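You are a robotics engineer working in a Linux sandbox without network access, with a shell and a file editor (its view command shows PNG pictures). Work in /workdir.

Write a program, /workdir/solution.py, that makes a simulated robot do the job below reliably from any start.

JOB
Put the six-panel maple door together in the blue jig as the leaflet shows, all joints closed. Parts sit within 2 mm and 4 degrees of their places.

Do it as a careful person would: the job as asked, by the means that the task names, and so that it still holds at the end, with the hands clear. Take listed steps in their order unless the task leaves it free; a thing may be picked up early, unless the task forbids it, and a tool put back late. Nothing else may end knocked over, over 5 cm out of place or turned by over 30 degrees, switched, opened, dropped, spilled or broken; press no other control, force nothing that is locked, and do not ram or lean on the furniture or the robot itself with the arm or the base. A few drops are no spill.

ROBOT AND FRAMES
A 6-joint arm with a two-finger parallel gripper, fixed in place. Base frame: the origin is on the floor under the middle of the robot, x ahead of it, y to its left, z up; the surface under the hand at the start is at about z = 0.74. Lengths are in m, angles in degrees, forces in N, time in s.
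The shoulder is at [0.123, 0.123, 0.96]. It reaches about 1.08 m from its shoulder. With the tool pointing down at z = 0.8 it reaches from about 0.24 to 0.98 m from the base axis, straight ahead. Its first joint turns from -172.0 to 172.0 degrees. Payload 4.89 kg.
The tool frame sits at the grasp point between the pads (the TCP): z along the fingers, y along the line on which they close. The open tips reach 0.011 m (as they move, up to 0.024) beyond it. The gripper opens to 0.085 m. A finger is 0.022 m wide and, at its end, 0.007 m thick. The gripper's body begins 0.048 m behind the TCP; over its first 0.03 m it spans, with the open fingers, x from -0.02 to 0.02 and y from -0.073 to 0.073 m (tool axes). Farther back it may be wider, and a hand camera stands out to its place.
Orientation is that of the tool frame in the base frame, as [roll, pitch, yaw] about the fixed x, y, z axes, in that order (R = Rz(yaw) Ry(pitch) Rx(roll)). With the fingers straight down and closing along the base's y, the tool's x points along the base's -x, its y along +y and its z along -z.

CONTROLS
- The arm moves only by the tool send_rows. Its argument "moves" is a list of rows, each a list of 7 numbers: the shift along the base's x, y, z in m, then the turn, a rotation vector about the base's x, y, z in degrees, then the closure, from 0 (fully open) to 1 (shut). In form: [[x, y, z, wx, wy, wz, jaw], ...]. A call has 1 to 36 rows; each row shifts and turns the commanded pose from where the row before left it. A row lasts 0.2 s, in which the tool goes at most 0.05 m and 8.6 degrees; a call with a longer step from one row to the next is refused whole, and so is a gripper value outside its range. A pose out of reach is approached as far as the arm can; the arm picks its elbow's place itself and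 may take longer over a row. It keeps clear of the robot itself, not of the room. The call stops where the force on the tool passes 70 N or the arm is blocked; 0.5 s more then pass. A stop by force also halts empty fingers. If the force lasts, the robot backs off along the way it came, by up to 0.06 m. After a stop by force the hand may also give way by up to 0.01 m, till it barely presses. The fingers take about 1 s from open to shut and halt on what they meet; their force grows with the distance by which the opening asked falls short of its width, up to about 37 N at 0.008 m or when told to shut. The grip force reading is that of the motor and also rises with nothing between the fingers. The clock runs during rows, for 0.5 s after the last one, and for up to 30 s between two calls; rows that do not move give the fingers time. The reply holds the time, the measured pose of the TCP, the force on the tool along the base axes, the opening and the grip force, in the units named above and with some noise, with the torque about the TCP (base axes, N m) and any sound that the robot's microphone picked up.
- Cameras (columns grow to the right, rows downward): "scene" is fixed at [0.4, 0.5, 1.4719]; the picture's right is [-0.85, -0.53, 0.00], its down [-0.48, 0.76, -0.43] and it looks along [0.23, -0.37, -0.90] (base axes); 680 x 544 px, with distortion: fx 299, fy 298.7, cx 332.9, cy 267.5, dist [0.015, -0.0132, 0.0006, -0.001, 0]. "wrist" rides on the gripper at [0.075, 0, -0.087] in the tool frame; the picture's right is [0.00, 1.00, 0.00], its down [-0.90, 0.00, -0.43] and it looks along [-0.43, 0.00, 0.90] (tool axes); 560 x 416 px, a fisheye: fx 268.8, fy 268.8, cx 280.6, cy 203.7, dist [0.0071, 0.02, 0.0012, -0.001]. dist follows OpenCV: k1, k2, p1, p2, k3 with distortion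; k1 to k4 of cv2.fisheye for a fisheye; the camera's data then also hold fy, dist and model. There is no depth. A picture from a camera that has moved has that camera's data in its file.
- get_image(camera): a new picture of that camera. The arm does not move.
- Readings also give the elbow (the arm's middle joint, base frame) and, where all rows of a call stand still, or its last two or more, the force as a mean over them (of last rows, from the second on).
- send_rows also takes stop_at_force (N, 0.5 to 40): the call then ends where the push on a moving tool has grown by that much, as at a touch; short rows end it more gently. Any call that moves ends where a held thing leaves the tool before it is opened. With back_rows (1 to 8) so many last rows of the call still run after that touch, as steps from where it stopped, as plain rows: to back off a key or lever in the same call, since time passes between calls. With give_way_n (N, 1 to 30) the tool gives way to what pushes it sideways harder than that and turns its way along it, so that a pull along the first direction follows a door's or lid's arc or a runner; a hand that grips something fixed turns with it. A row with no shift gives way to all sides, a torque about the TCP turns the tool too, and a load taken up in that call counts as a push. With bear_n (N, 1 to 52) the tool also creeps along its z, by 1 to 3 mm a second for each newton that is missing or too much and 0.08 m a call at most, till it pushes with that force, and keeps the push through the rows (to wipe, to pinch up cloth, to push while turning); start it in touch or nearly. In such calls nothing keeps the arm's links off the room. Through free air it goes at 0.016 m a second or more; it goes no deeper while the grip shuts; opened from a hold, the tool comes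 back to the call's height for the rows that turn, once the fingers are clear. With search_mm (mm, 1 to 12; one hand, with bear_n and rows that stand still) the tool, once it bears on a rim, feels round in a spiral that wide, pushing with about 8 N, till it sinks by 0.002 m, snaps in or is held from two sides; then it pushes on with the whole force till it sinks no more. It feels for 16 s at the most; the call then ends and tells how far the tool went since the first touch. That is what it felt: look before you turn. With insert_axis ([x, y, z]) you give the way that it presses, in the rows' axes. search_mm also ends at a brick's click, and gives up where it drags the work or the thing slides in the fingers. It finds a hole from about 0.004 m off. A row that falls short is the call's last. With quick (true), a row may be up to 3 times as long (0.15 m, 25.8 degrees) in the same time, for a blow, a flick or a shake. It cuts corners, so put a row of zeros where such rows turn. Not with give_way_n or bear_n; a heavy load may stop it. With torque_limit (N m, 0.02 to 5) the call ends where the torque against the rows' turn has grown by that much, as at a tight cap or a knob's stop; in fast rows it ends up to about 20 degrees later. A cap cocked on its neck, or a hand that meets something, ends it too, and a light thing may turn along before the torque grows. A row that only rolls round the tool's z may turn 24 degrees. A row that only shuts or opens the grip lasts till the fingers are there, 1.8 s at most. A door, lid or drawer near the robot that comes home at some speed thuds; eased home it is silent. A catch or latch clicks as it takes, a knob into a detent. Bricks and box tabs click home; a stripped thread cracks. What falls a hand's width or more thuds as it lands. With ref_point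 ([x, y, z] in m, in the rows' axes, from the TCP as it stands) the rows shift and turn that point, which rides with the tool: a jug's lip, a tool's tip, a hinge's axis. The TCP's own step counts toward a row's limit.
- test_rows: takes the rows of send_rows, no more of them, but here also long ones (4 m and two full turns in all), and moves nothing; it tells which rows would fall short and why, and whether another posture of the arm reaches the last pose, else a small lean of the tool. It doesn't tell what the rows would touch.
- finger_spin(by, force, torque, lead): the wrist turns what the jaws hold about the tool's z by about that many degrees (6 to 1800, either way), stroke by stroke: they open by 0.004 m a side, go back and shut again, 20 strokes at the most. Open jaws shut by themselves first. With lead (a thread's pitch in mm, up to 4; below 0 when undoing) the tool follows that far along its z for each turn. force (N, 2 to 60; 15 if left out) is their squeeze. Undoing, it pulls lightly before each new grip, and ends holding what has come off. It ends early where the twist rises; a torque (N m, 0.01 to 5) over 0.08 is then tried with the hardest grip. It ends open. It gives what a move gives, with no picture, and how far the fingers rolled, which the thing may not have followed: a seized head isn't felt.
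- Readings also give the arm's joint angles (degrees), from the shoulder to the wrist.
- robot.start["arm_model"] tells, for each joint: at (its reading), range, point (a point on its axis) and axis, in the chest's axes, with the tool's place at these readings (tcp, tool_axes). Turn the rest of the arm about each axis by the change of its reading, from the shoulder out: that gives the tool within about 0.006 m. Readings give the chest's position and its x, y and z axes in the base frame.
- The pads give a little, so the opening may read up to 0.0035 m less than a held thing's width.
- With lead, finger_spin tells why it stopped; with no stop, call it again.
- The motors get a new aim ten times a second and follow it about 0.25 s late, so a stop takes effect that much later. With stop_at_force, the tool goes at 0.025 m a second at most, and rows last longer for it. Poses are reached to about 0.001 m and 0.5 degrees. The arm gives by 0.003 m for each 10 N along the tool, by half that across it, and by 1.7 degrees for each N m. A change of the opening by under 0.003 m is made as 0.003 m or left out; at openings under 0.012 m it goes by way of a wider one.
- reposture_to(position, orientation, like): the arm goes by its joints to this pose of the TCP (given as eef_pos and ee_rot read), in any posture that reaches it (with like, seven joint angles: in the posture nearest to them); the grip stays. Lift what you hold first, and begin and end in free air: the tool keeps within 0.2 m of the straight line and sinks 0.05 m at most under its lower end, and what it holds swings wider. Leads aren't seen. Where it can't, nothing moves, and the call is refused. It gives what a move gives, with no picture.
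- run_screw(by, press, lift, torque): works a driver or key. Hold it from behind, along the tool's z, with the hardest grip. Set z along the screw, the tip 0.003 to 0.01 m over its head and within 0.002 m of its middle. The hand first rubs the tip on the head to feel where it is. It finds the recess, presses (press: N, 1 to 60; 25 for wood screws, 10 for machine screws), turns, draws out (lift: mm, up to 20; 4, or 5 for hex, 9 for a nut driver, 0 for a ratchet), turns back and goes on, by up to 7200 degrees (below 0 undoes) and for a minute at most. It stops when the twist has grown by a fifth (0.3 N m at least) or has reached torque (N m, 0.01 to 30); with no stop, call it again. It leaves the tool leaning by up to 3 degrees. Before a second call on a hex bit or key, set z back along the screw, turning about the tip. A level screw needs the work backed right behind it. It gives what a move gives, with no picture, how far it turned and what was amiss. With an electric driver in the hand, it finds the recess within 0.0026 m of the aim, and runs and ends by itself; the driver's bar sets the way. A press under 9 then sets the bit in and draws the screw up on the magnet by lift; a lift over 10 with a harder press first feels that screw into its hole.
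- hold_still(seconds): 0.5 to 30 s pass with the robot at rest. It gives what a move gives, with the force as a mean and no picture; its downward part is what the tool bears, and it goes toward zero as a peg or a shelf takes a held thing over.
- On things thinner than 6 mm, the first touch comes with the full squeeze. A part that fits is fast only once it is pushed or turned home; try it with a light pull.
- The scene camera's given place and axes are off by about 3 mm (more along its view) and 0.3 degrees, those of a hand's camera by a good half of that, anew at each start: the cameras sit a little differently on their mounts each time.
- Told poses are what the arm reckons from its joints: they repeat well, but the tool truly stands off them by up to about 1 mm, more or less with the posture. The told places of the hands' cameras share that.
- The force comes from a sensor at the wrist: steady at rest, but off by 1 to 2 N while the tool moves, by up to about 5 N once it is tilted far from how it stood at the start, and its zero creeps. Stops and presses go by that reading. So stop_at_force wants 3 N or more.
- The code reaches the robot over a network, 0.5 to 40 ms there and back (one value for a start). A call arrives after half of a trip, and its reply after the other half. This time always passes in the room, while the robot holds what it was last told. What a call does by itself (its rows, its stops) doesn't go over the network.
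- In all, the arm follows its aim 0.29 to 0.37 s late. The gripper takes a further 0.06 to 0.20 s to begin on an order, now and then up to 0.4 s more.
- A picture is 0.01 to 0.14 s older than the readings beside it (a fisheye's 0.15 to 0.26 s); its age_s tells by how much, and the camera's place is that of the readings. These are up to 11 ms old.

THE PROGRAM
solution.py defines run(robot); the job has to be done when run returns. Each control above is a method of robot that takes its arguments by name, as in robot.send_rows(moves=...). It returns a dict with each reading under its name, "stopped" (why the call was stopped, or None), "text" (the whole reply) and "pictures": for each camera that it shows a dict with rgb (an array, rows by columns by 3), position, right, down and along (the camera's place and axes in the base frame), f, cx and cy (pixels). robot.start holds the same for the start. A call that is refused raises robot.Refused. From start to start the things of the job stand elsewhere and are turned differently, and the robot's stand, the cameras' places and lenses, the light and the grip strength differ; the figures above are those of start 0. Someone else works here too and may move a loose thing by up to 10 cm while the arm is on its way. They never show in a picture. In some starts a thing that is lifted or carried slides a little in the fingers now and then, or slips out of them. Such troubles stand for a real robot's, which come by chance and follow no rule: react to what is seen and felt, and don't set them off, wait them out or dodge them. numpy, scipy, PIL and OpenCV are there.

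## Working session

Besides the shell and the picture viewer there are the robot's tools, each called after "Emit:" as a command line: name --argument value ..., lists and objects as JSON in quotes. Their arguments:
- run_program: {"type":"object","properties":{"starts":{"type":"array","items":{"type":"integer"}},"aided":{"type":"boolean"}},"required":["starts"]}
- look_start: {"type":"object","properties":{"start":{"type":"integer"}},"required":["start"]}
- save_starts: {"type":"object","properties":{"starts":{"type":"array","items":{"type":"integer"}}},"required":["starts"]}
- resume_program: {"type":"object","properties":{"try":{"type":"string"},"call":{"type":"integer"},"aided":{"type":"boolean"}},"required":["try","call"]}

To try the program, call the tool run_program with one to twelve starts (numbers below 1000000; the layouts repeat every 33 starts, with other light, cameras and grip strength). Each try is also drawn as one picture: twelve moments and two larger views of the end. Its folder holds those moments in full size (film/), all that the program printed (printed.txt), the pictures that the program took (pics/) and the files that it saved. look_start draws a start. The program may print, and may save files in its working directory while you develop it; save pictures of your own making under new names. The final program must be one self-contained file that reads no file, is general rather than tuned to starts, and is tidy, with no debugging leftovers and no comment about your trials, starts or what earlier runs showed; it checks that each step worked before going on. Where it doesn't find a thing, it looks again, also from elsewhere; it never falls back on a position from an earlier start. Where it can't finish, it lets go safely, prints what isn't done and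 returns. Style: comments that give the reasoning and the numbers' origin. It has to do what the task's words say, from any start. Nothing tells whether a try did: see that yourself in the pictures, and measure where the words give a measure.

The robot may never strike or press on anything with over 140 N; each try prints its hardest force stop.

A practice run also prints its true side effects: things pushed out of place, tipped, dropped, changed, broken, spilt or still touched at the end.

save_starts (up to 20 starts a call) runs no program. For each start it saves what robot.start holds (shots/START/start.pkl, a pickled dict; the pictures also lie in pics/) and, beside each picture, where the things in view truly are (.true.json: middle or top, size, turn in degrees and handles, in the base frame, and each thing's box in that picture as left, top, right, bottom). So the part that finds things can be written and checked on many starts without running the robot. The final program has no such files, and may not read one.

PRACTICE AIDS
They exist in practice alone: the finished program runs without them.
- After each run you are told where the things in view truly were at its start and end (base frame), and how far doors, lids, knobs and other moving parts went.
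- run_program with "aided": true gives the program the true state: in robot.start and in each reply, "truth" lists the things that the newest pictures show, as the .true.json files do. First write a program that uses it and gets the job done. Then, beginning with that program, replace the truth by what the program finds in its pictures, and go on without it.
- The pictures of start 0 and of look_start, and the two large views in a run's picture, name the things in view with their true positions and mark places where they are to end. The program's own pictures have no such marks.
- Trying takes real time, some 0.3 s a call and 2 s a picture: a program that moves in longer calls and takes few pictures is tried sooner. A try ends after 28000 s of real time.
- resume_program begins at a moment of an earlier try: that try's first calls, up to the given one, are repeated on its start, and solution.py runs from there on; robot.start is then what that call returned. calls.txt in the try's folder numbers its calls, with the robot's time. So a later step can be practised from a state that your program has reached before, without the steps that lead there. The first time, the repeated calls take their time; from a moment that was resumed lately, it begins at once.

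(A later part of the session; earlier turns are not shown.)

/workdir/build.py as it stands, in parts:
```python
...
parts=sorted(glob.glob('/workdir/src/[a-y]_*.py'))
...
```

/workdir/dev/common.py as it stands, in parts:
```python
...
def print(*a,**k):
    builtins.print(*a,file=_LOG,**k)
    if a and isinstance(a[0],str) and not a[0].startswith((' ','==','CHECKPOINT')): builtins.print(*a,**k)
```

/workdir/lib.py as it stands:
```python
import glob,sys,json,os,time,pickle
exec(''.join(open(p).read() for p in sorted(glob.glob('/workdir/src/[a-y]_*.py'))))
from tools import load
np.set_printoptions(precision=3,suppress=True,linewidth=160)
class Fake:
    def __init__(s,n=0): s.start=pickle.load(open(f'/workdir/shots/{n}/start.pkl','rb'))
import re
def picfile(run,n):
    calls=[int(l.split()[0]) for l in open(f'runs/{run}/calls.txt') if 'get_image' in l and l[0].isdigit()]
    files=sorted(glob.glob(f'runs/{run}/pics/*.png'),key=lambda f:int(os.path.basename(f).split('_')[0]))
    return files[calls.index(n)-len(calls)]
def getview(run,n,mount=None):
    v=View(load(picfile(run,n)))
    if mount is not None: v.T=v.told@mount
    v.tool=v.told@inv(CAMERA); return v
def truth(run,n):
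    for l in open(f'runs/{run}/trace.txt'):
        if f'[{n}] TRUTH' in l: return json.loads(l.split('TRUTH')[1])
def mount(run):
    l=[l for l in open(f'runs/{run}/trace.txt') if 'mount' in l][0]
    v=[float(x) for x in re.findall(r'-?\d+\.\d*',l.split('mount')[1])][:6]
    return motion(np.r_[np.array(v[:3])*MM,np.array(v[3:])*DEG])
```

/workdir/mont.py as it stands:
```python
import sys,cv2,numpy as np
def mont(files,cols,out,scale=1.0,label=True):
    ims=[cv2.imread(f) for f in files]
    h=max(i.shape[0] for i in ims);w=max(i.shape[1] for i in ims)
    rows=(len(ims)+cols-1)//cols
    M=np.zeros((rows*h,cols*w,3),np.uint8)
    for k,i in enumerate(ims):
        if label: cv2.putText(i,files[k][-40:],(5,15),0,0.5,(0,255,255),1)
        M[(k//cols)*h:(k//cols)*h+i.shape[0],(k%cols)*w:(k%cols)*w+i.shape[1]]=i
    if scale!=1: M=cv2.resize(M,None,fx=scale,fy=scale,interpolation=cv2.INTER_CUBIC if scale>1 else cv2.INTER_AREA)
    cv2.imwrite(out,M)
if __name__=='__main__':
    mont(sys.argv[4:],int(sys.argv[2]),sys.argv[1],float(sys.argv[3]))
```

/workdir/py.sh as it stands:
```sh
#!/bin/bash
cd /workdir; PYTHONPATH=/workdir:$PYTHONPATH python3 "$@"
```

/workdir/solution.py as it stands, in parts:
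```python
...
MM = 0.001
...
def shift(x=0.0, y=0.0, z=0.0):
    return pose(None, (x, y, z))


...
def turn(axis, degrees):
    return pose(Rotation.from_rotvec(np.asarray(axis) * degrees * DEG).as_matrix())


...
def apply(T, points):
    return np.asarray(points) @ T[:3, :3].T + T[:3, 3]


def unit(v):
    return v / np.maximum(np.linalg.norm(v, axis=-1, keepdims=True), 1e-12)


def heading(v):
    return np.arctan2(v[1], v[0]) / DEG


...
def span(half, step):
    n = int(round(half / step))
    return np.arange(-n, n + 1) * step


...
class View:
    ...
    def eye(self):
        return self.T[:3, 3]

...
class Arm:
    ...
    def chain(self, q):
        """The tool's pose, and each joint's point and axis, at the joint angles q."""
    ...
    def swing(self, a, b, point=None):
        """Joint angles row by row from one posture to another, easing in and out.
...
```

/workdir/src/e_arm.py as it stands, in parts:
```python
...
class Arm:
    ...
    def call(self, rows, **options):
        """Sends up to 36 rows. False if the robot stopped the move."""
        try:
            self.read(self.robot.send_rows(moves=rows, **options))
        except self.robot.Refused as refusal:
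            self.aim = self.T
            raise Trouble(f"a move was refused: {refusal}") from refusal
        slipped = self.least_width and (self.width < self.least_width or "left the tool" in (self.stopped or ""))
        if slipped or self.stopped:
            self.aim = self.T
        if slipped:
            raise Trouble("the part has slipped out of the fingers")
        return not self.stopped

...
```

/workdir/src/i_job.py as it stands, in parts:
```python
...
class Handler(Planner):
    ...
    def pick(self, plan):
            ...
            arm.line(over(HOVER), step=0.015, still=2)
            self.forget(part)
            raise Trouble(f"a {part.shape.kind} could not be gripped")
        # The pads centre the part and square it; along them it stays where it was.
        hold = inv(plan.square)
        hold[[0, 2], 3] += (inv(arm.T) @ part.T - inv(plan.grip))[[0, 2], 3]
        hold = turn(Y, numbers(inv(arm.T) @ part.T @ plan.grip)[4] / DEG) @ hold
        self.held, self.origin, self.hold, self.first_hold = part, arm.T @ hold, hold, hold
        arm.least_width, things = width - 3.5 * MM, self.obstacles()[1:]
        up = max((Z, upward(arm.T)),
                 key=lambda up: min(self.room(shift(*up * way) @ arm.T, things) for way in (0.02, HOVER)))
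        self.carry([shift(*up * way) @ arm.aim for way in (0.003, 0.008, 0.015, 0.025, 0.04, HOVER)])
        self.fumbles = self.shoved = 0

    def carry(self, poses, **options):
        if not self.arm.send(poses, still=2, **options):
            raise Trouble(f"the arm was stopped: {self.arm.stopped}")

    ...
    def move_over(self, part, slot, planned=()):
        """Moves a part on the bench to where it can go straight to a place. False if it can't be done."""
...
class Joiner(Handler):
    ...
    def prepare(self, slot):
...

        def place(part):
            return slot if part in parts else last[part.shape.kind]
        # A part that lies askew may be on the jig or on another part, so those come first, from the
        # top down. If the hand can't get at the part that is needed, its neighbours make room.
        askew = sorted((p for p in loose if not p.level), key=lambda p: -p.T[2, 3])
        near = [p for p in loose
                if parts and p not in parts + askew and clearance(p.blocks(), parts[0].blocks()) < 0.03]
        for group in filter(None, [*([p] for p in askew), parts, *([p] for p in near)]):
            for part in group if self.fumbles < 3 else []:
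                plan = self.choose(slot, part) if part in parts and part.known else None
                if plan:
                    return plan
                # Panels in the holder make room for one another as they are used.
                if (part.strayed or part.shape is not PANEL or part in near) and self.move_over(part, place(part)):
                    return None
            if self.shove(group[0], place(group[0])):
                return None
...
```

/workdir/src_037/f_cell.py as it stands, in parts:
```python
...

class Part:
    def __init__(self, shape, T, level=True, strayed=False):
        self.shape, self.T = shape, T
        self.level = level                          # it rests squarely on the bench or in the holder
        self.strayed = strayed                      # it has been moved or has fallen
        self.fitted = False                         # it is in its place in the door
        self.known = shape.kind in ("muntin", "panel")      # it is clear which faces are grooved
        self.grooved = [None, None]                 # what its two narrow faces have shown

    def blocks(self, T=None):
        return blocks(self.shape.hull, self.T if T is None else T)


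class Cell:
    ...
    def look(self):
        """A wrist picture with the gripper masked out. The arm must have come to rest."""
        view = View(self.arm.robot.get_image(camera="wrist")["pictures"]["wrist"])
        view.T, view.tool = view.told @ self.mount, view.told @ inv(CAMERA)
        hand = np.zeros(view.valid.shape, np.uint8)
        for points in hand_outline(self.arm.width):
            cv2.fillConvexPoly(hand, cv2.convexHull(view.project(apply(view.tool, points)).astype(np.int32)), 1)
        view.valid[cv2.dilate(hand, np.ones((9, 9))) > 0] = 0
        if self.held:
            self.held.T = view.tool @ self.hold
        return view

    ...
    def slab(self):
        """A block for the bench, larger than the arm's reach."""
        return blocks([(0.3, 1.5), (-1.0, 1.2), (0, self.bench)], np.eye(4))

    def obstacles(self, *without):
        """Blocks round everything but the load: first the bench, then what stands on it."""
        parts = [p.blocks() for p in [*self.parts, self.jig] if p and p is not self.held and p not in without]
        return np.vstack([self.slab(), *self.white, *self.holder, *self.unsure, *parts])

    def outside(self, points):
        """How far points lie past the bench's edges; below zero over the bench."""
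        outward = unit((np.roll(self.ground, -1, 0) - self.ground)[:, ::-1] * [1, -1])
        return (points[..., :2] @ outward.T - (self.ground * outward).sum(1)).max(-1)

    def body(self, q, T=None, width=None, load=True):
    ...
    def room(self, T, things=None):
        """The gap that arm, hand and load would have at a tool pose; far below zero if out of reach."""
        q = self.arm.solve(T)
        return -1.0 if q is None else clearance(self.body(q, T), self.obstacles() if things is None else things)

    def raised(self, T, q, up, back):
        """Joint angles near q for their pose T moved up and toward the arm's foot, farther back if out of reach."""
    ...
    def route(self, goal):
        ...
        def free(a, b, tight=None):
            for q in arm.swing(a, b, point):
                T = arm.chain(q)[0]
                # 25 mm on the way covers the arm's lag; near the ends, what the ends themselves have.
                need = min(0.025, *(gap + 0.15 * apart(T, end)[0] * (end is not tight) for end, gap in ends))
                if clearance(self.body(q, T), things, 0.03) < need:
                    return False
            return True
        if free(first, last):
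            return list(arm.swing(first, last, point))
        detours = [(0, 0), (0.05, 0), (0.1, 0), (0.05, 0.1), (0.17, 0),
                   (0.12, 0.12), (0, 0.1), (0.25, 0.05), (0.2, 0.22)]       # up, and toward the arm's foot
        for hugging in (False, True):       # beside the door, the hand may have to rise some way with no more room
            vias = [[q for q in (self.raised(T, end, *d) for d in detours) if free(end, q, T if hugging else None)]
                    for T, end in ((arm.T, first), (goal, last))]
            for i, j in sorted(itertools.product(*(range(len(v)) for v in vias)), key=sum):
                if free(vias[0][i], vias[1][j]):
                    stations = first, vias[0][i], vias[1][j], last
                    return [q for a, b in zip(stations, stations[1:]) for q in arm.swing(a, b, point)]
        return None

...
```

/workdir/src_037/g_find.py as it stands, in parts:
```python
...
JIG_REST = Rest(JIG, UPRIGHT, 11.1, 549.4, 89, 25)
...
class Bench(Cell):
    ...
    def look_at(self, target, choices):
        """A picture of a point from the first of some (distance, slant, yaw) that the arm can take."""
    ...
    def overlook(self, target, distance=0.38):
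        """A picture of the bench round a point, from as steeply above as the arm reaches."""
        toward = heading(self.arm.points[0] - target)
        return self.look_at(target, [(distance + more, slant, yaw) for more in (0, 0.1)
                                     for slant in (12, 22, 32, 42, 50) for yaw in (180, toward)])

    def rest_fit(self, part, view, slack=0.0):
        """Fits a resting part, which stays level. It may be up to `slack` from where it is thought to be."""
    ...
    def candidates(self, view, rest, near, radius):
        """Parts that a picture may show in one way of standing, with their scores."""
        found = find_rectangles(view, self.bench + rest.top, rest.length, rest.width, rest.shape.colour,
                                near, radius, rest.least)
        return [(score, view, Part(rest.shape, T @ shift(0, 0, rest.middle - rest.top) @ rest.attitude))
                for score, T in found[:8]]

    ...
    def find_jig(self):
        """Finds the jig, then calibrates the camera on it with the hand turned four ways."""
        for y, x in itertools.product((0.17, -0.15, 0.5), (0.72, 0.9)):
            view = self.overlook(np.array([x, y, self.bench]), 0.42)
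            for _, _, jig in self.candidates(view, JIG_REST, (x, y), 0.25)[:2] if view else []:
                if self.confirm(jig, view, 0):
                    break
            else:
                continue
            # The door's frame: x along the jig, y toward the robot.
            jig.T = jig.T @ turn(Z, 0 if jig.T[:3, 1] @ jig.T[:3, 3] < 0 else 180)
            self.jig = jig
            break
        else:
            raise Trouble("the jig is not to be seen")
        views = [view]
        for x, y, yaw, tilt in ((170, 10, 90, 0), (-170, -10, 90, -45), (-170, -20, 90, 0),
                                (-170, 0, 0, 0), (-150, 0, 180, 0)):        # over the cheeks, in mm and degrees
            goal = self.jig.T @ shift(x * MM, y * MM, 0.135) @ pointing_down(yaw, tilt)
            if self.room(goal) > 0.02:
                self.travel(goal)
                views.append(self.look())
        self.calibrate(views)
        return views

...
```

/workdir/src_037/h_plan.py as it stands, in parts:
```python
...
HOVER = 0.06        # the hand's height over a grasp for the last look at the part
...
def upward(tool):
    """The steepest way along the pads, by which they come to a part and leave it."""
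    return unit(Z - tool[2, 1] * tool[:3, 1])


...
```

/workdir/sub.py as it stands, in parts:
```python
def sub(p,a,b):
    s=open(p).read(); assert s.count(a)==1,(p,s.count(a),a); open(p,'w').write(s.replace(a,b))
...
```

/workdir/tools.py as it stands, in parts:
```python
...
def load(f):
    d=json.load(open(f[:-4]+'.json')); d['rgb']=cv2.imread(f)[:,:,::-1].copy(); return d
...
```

```bash
cd /workdir && cat > /tmp/q.py <<'EOF'
from lib import *
for n in sorted(int(x) for x in os.listdir('shots')):
    s=pickle.load(open(f'shots/{n}/start.pkl','rb'))
    sc=s['pictures'].get('scene')
    print(n,s['eef_pos'],s['ee_rot'],s['arm_model']['point'][0],list(s['pictures']),sc and np.round(sc['position'],2))
EOF
./py.sh /tmp/q.py; python3 mont.py view/s22.png 4 0.55 shots/22/pics/000_wrist.png shots/22/pics/000_scene.png shots/23/pics/000_wrist.png shots/23/pics/000_scene.png runs/038_start22/pics/003_wrist.png runs/038_start22/pics/005_wrist.png runs/038_start22/pics/013_wrist.png runs/038_start22/pics/015_wrist.png
```

```text
0 [0.5339, -0.0941, 1.028] [-180.0, 0.0, 180.0] [0.06, 0.0, 0.0] ['scene', 'wrist'] [0.4  0.5  1.47]
1 [0.5715, -0.1481, 1.0386] [-179.5, -0.1, 179.9] [0.06, 0.0, 0.0] ['scene', 'wrist'] [ 0.22 -0.65  1.31]
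2 [0.5594, 0.0308, 1.0631] [-180.0, 0.0, -180.0] [0.06, 0.0, 0.0] ['scene', 'wrist'] [ 0.22 -0.5   1.47]
3 [0.4248, 0.2724, 1.0312] [-180.0, 0.0, -180.0] [0.06, 0.0, 0.0] ['scene', 'wrist'] [ 0.22 -0.65  1.47]
4 [0.644, -0.0582, 1.079] [180.0, 0.0, -180.0] [0.06, 0.0, 0.0] ['scene', 'wrist'] [ 0.22 -0.5   1.47]
5 [0.481, -0.283, 1.089] [180.0, 0.0, -180.0] [0.06, 0.0, 0.0] ['scene', 'wrist'] [0.4  0.5  1.47]
6 [0.4143, 0.2623, 1.0383] [-180.0, 0.0, 180.0] [0.06, 0.0, 0.0] ['scene', 'wrist'] [ 0.4  -0.5   1.31]
7 [0.4877, 0.3237, 1.0812] [-180.0, 0.0, -180.0] [0.06, 0.0, 0.0] ['scene', 'wrist'] [ 0.4  -0.65  1.47]
8 [0.3998, -0.2145, 1.0372] [180.0, 0.0, -180.0] [0.06, 0.0, 0.0] ['scene', 'wrist'] [0.22 0.5  1.47]
9 [0.4042, 0.4377, 1.0357] [180.0, 0.0, 180.0] [0.06, 0.0, 0.0] ['scene', 'wrist'] [ 0.4  -0.5   1.31]
10 [0.4493, 0.2309, 1.0628] [-179.9, 0.1, -179.9] [0.06, 0.0, 0.0] ['scene', 'wrist'] [ 0.4  -0.65  1.47]
11 [0.3651, 0.3994, 1.0484] [180.0, 0.0, -180.0] [0.06, 0.0, 0.0] ['scene', 'wrist'] [0.4  0.5  1.47]
12 [0.4298, 0.3792, 1.025] [180.0, 0.0, 180.0] [0.06, 0.0, 0.0] ['scene', 'wrist'] [ 0.4  -0.5   1.31]
13 [0.5625, 0.0846, 1.0227] [180.0, 0.0, -180.0] [0.06, 0.0, 0.0] ['scene', 'wrist'] [ 0.4  -0.65  1.47]
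14 [0.4311, -0.0213, 1.0182] [180.0, 0.0, 180.0] [0.06, 0.0, 0.0] ['scene', 'wrist'] [ 0.4  -0.5   1.47]
15 [0.4763, 0.4248, 1.0104] [180.0, 0.0, 180.0] [0.06, 0.0, 0.0] ['scene', 'wrist'] [ 0.4  -0.5   1.47]
16 [0.4589, 0.1861, 1.0703] [-180.0, 0.0, 180.0] [0.06, 0.0, 0.0] ['scene', 'wrist'] [ 0.4  -0.65  1.47]
17 [0.3664, -0.2537, 1.0682] [180.0, -0.1, 180.0] [0.06, 0.0, 0.0] ['scene', 'wrist'] [ 0.4  -0.65  1.47]
18 [0.517, -0.1253, 1.0523] [180.0, 0.0, -180.0] [0.06, 0.0, 0.0] ['scene', 'wrist'] [0.4  0.65 1.47]
19 [0.4362, -0.0593, 1.0571] [180.0, 0.0, 180.0] [0.06, 0.0, 0.0] ['scene', 'wrist'] [0.22 0.5  1.47]
20 [0.5218, 0.2056, 0.9954] [180.0, 0.1, 180.0] [0.06, 0.0, 0.0] ['scene', 'wrist'] [ 0.4  -0.5   1.31]
21 [0.544, 0.1346, 0.994] [-180.0, 0.0, 180.0] [0.06, 0.0, 0.0] ['scene', 'wrist'] [0.05 0.5  1.31]
22 [0.048, 0.5237, 1.0454] [-179.9, -0.1, -179.9] [0.06, 0.0, 0.0] ['scene', 'wrist'] [0.22 0.5  1.47]
23 [0.344, -0.2735, 1.0338] [-180.0, 0.0, -180.0] [0.06, 0.0, 0.0] ['scene', 'wrist'] [0.4  0.5  1.47]
24 [0.6246, 0.0901, 1.0638] [180.0, 0.0, 179.8] [0.06, 0.0, 0.0] ['scene', 'wrist'] [ 0.4  -0.5   1.47]
25 [0.4323, -0.2736, 1.0605] [-180.0, 0.0, -180.0] [0.06, 0.0, 0.0] ['scene', 'wrist'] [0.22 0.65 1.47]
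26 [0.4935, -0.3089, 1.0394] [-180.0, 0.0, 180.0] [0.06, 0.0, 0.0] ['scene', 'wrist'] [0.05 0.65 1.47]
27 [0.5313, 0.1775, 1.0366] [180.0, 0.0, -180.0] [0.06, 0.0, 0.0] ['scene', 'wrist'] [ 0.22 -0.5   1.31]
28 [0.4193, -0.3013, 1.0811] [-180.0, 0.0, -180.0] [0.06, 0.0, 0.0] ['scene', 'wrist'] [0.4  0.65 1.47]
29 [0.5501, 0.3179, 1.0391] [-180.0, 0.1, -179.9] [0.06, 0.0, 0.0] ['scene', 'wrist'] [ 0.4  -0.65  1.47]
30 [0.5417, 0.1438, 1.0069] [179.9, 0.0, 180.0] [0.06, 0.0, 0.0] ['scene', 'wrist'] [ 0.4  -0.5   1.31]
31 [0.4411, -0.2116, 1.081] [-179.9, -0.1, -179.9] [0.06, 0.0, 0.0] ['scene', 'wrist'] [ 0.4  -0.65  1.31]
55 [0.2395, 0.4738, 1.0898] [180.0, 0.0, 180.0] [0.06, 0.0, 0.0] ['scene', 'wrist'] [0.4  0.65 1.47]
88 [0.6356, 0.107, 1.0231] [180.0, 0.0, 180.0] [0.06, 0.0, 0.0] ['scene', 'wrist'] [0.05 0.5  1.47]
121 [0.6062, 0.1217, 1.0239] [-180.0, -0.1, -180.0] [0.06, 0.0, 0.0] ['scene', 'wrist'] [0.22 0.5  1.47]
```

View /workdir/view/s22.png

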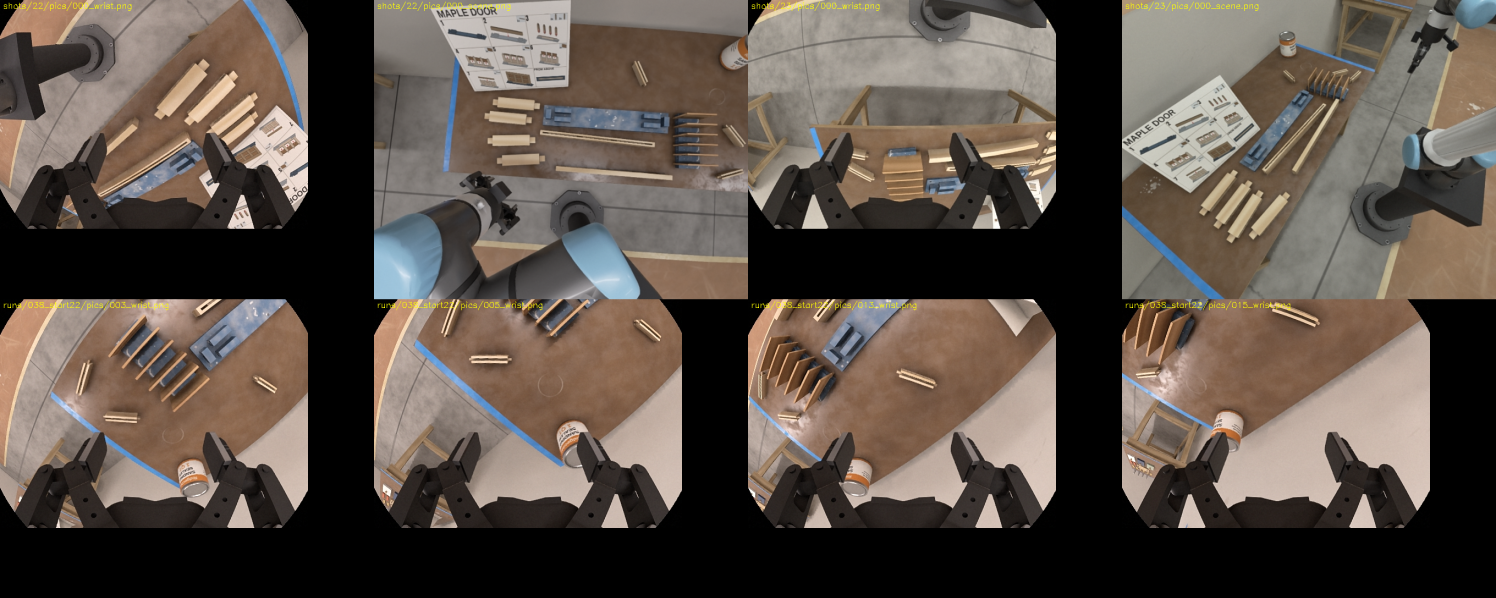

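View /workdir/runs/038_start21/film.png

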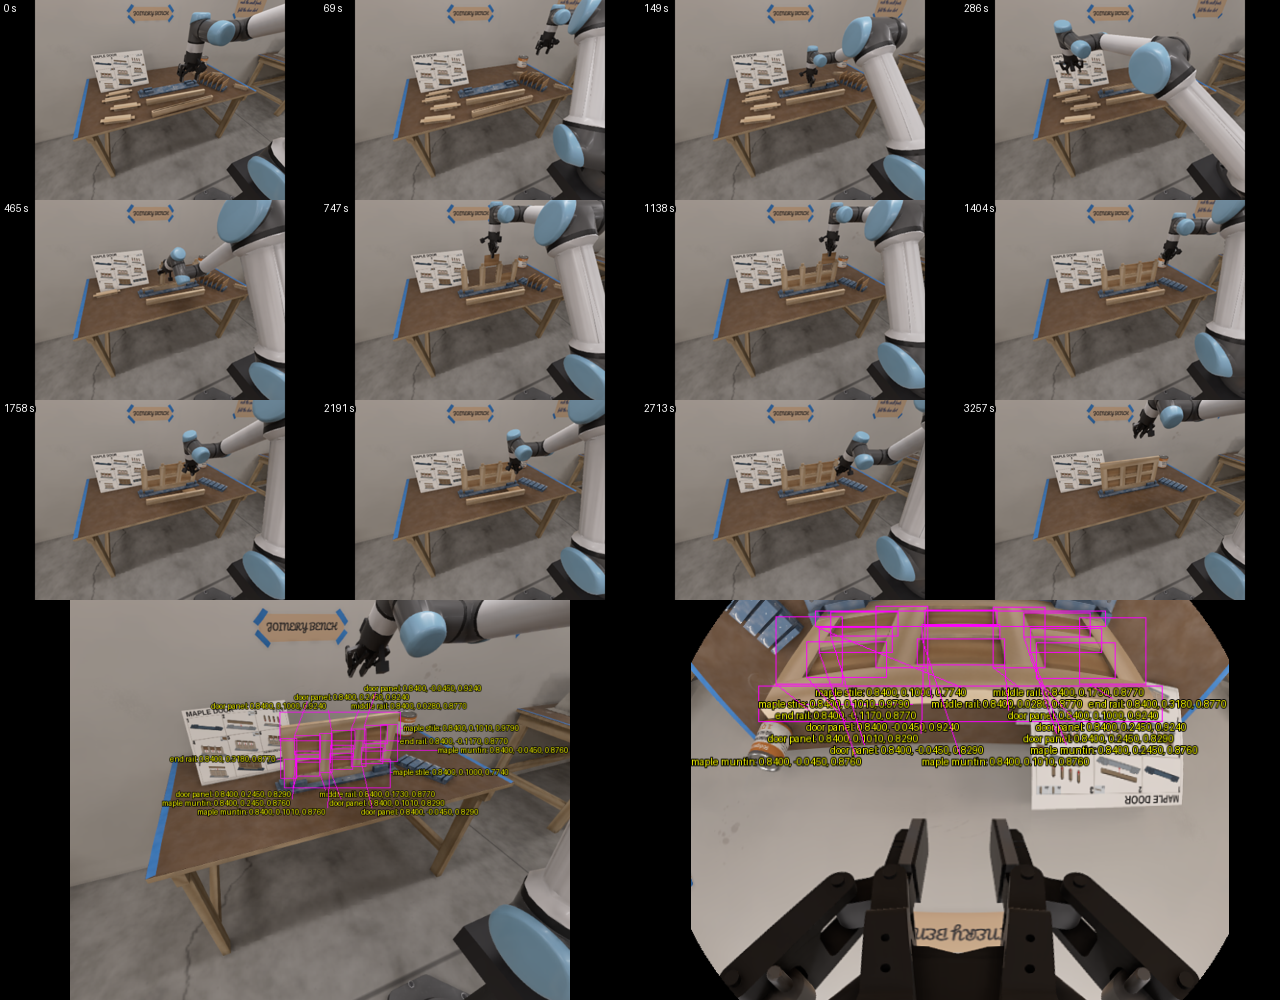

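```bash
cd /workdir && ls runs/038_start21/pics/*.png | wc -l; F=$(ls runs/038_start21/pics/*wrist.png | sort -t/ -k4 -n | awk 'NR%8==2' | head -15); python3 mont.py view/s21.png 5 0.55 $F
```

```text
257
```

View /workdir/view/s21.png

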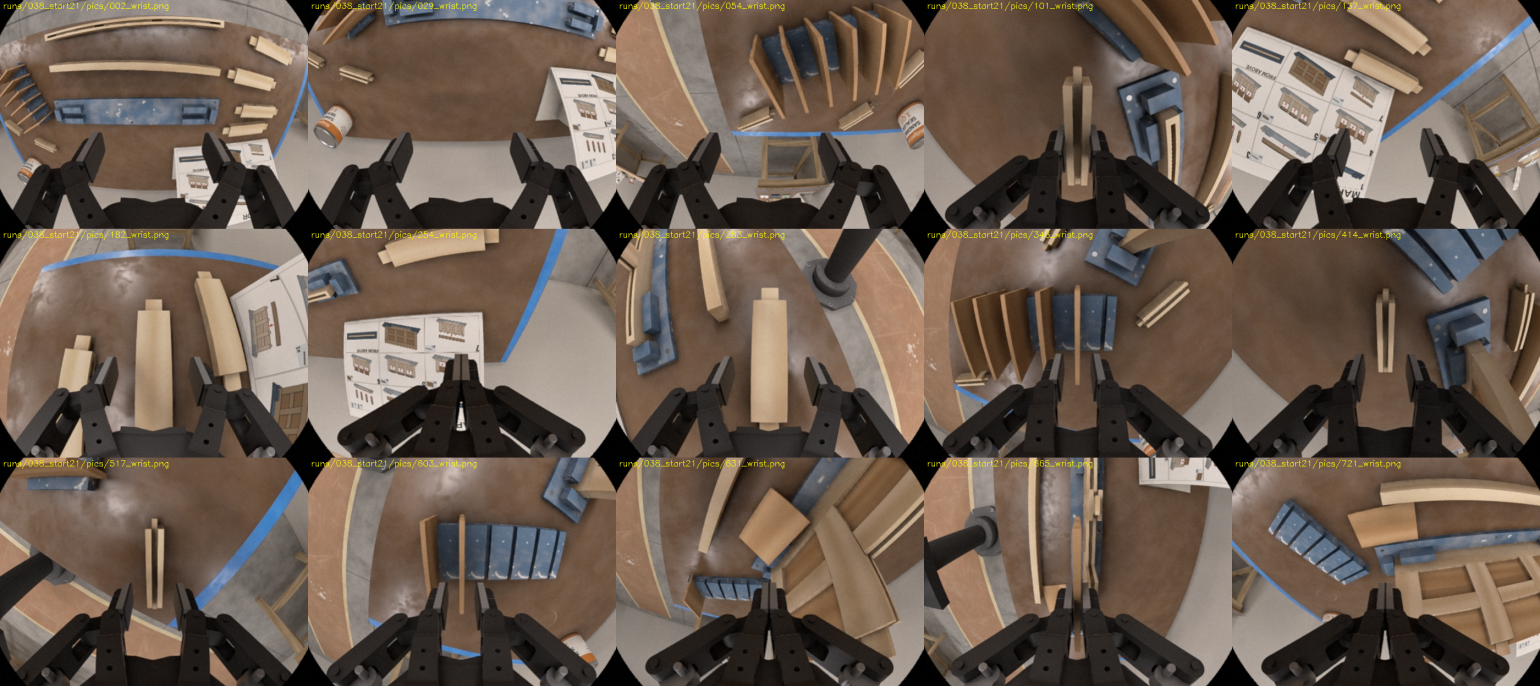

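```bash
cd /workdir && F=$(ls runs/038_start21/pics/*wrist.png | awk -F/ '{split($4,a,"_"); print a[1], $0}' | sort -n | awk '$1>700{print $2}' | awk 'NR%7==1' | head -20); python3 mont.py view/s21.png 5 0.55 $F; awk '$1>740 && $1<830' runs/038_start21/calls.txt | sed 's/send_rows/m/; s/get_image/I/; s/ s / /' | tr '\n' ';'
```

```text
741 1713.7 m;742 1716.2 m;743 1717.5 m;744 1717.5 I;745 1719.6 m;746 1719.6 I;747 1723.3 m;748 1723.3 I;749 1727.0 m;750 1727.0 I;751 1735.3 m;752 1737.8 m;753 1737.8 I;754 1757.8 m;755 1761.9 m;756 1764.2 m;757 1766.1 m;758 1769.9 m;759 1771.8 m;760 1775.4 m;761 1776.6 m;762 1776.6 I;763 1778.8 m;764 1778.8 I;765 1782.5 m;766 1782.5 I;767 1787.6 m;768 1787.6 I;769 1795.8 m;770 1798.6 m;771 1798.7 I;772 1822.6 m;773 1826.5 m;774 1828.8 m;775 1830.7 m;776 1834.5 m;777 1836.4 m;778 1839.3 m;779 1840.6 m;780 1840.6 I;781 1842.8 m;782 1842.8 I;783 1846.5 m;784 1846.5 I;785 1850.2 m;786 1850.2 I;787 1858.5 m;788 1861.0 m;789 1861.0 I;790 1881.8 m;791 1885.7 m;792 1887.0 m;793 1889.2 m;794 1891.2 m;795 1895.0 m;796 1896.9 m;797 1900.5 m;798 1901.7 m;799 1901.7 I;800 1903.9 m;801 1903.9 I;802 1907.7 m;803 1907.7 I;804 1911.4 m;805 1911.4 I;806 1919.7 m;807 1922.6 m;808 1922.6 I;809 1946.6 m;810 1950.7 m;811 1953.0 m;812 1954.8 m;813 1958.6 m;814 1961.5 m;815 1963.4 m;816 1964.7 m;817 1964.7 I;818 1966.9 m;819 1968.2 m;820 1968.2 I;821 1971.9 m;822 1971.9 I;823 1976.5 m;824 1976.5 I;825 1984.7 m;826 1987.4 m;827 1987.4 I;828 2008.3 m;829 2012.4 m;
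```

View /workdir/view/s21.png

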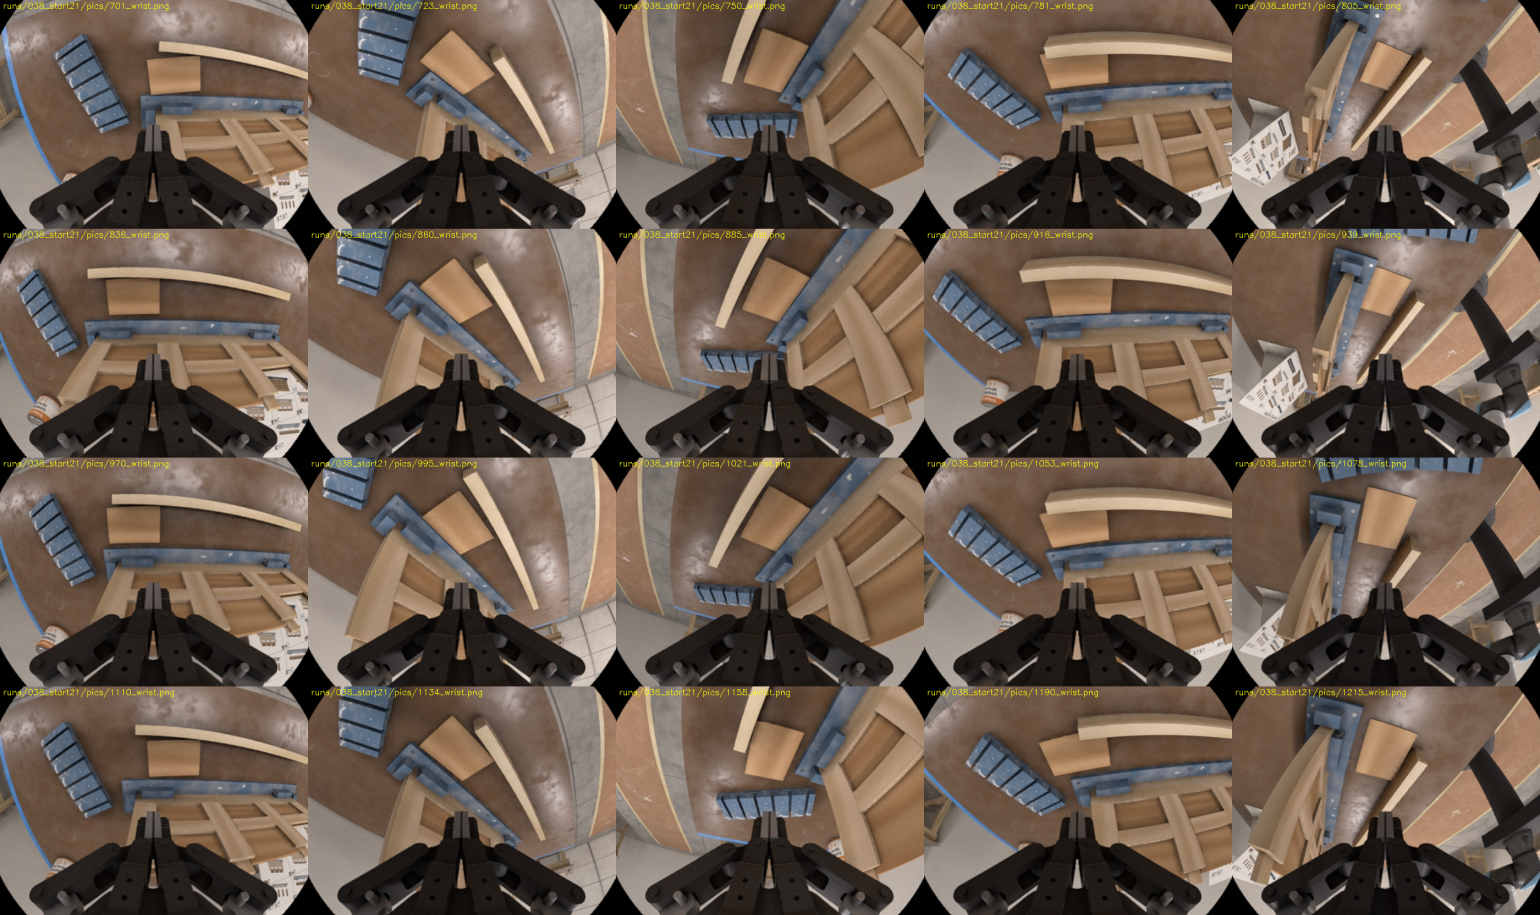

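```bash
cd /workdir && cp -r src src_038 && cat > /tmp/p3.py <<'EOF'
from sub import *
p='src/f_cell.py'
sub(p,'''        """A block for the bench, larger than the arm's reach."""
        return blocks([(0.3, 1.5), (-1.0, 1.2), (0, self.bench)], np.eye(4))
''','''        """A block for the bench, under all of the arm's reach."""
        return blocks([(-1.5, 1.5), (-1.5, 1.5), (0, self.bench)], np.eye(4))
''')
sub(p,'''    def outside(self, points):
        """How far points lie past the bench's edges; below zero over the bench."""
        outward = unit((np.roll(self.ground, -1, 0) - self.ground)[:, ::-1] * [1, -1])
        return (points[..., :2] @ outward.T - (self.ground * outward).sum(1)).max(-1)
''','''    def past_edges(self, points):
        """How far points lie past each of the bench's edges, and those edges' outward directions."""
        outward = unit((np.roll(self.ground, -1, 0) - self.ground)[:, ::-1] * [1, -1])
        return points[..., :2] @ outward.T - (self.ground * outward).sum(1), outward

    def outside(self, points):
        """How far points lie off the bench; below zero over it."""
        return self.past_edges(points)[0].max(-1)
''')
sub(p,'''        if free(first, last):
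            return list(arm.swing(first, last, point))
''','''
        def exposed(q):
            return point is not None and self.outside(apply(arm.chain(q)[0], point)) > -BRINK
        if free(first, last):
            return list(arm.swing(first, last, point))
''')
sub(p,'''            vias = [[q for q in (self.raised(T, end, *d) for d in detours) if free(end, q, T if hugging else None)]
                    for T, end in ((arm.T, first), (goal, last))]
''','''            vias = [[q for q in sorted((self.raised(T, end, *detour) for detour in detours), key=exposed)
                     if free(end, q, T if hugging else None)] for T, end in ((arm.T, first), (goal, last))]
''')
sub(p,'''class Part:
''','''BRINK = 0.12        # a load is kept this far inside the bench's edges: a part that falls may tumble nearly as far


class Part:
''')
p='src/i_job.py'
sub(p,'''        arm.least_width, things = width - 3.5 * MM, self.obstacles()[1:]
        up = max((Z, upward(arm.T)),
                 key=lambda up: min(self.room(shift(*up * way) @ arm.T, things) for way in (0.02, HOVER)))
        self.carry([shift(*up * way) @ arm.aim for way in (0.003, 0.008, 0.015, 0.025, 0.04, HOVER)])
        self.fumbles = self.shoved = 0
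''','''        arm.least_width = width - 3.5 * MM
        self.lift()
        self.fumbles = self.shoved = 0

    def lift(self):
        """Lifts the part just taken. One near the bench's edge first comes inward, low down, as far as there is room."""
        arm, things = self.arm, self.obstacles()[1:]
        up = max((Z, upward(arm.T)),
                 key=lambda up: min(self.room(shift(*up * way) @ arm.T, things) for way in (0.02, HOVER)))
        past, outward = self.past_edges(apply(self.origin, self.held.shape.points))
        inward = np.r_[-np.maximum(past.max(0) + BRINK, 0) @ outward, 0]
        low = [shift(*up * way) @ arm.aim for way in (0.003, 0.008, 0.015)]
        for share in (1, 0.5, 0):
            level = [shift(*inward * share * way) @ low[-1] for way in (0.1, 0.3, 0.5, 0.7, 0.9, 1) if inward.any()]
            rest = level + [shift(*inward * share + up * way) @ arm.aim for way in (0.025, 0.04, HOVER)]
            if min(self.room(T, things) for T in rest) > 0.01:
                break
        self.carry(low + rest)
''')
sub(p,'''        for group in filter(None, [*([p] for p in askew), parts, *([p] for p in near)]):
''','''        if self.shoved > 2 and any(self.move_over(p, place(p), [blocks(parts[0].shape.hull + (-0.05, 0.05), parts[0].T)])
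                                   for p in near):      # shoves are getting nowhere
            return None
        for group in filter(None, [*([p] for p in askew), parts, *([p] for p in near)]):
''')
p='src/g_find.py'
sub(p,'''        toward = heading(self.arm.points[0] - target)
        return self.look_at(target, [(distance + more, slant, yaw) for more in (0, 0.1)
                                     for slant in (12, 22, 32, 42, 50) for yaw in (180, toward)])
''','''        toward = heading(self.arm.points[0] - target)
        front = heading(self.jig.T[:3, 1]) if self.jig else toward
        return self.look_at(target, [(distance + more, slant, yaw) for more in (0, 0.1)
                                     for slant in (12, 22, 32, 42, 50) for yaw in (front, toward)])
''')
sub(p,'''        for y, x in itertools.product((0.17, -0.15, 0.5), (0.72, 0.9)):
            view = self.overlook(np.array([x, y, self.bench]), 0.42)
            for _, _, jig in self.candidates(view, JIG_REST, (x, y), 0.25)[:2] if view else []:
''','''        # Round the arm's foot from straight ahead outward; a picture is searched over 0.25 m, or some 20 degrees.
        for yaw, reach in itertools.product(sorted(span(120, 24), key=lambda yaw: abs(yaw - 1)), (0.6, 0.75)):
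            target = np.r_[self.arm.points[0, :2], self.bench] + reach * turn(Z, yaw)[:3, 0]
            view = self.overlook(target, 0.42)
            for _, _, jig in self.candidates(view, JIG_REST, target, 0.25)[:2] if view else []:
''')
EOF
./py.sh /tmp/p3.py && python3 build.py && awk 'length>120{print FILENAME": "FNR": "$0}' solution.py; grep -n "0\.3,\|180" src/g_*.py src/h_plan.py src/i_job.py src/f_cell.py | cut -c1-170
```

```text
2266 lines
solution.py: 1835:         """Lifts the part just taken. One near the bench's edge first comes inward, low down, as far as there is room."""
solution.py: 2180:         if self.shoved > 2 and any(self.move_over(p, place(p), [blocks(parts[0].shape.hull + (-0.05, 0.05), parts[0].T)])
src/g_find.py:18:RESTS = [Rest(STILE, turn(X, 180), 45, 480, 19, 22), Rest(MIDDLE_RAIL, RAIL_FLAT, 19, 160, 45, 20), IN_HOLDER,
src/g_find.py:154:                part.T = part.T @ turn(X if part.shape is STILE else Z, 180)
src/g_find.py:195:            jig.T = jig.T @ turn(Z, 0 if jig.T[:3, 1] @ jig.T[:3, 3] < 0 else 180)
src/g_find.py:202:                                (-170, 0, 0, 0), (-150, 0, 180, 0)):        # over the cheeks, in mm and degrees
src/g_strays.py:61:        for size in np.geomspace(1, 0.3, 60):
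src/g_strays.py:91:        sides = 0, 60, 120, -60, -120, 180, 90, -90, 30, -30, 150, -150
src/g_strays.py:94:            if len(taken) < count and all(abs((turned - other + 180) % 360 - 180) > least for other in taken):
src/g_strays.py:136:        views = list(self.circle(apply(self.jig.T, (x, 0, top + 0.01)), 0.3, (50, 40, 30)))
src/h_plan.py:25:SAME, OVER, END_FOR_END, ABOUT = ANY_WAY = np.eye(4), turn(X, 180), turn(Y, 180), turn(Z, 180)
src/h_plan.py:66:    for yaw, tilt, offset, depth in itertools.product((0, 180), tilts, offsets, (25, 19, 14)):
src/h_plan.py:73:    for yaw, (tilt, depth), offset in itertools.product((0, 180), fronts, (0,) if shape is STILE else (0, 15, -15)):
src/h_plan.py:111:    return [turn(X, roll) @ turn(Y, 90 * (shape.kind == "rail")) for roll in (0, 90, 180, 270)]
src/h_plan.py:223:            shares = (0,) if part.shape is STILE else (0, 0.3, -0.3, 0.6, -0.6, 0.85, -0.85)
src/h_plan.py:227:                for roll, tilt, yaw in itertools.product(span(30, 10), span(50, 12.5), (0, 180)):
src/h_plan.py:276:            for point, yaw in itertools.product(points[np.argsort(awkward)[:400]], range(-180, 180, 30)):
src/i_job.py:98:            level = [shift(*inward * share * way) @ low[-1] for way in (0.1, 0.3, 0.5, 0.7, 0.9, 1) if inward.any()]
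src/i_job.py:125:        kept = fitted(part.T, 0.5, 0.3, 0.5, 0.4, 0.5, 0.4)
src/i_job.py:131:        slid = max((fitted(start, 0.6 + 3 * fan, 0.3, 3, 0.3, 3, 0.3) for start in starts), key=merit)
src/i_job.py:362:        for distances in ((0.24, 0.2, 0.28), (0.3, 0.34)):
src/i_job.py:384:        for tilt, yaw in itertools.product((0, 15, 30, 40), (90, 0, 180, -90)):
```

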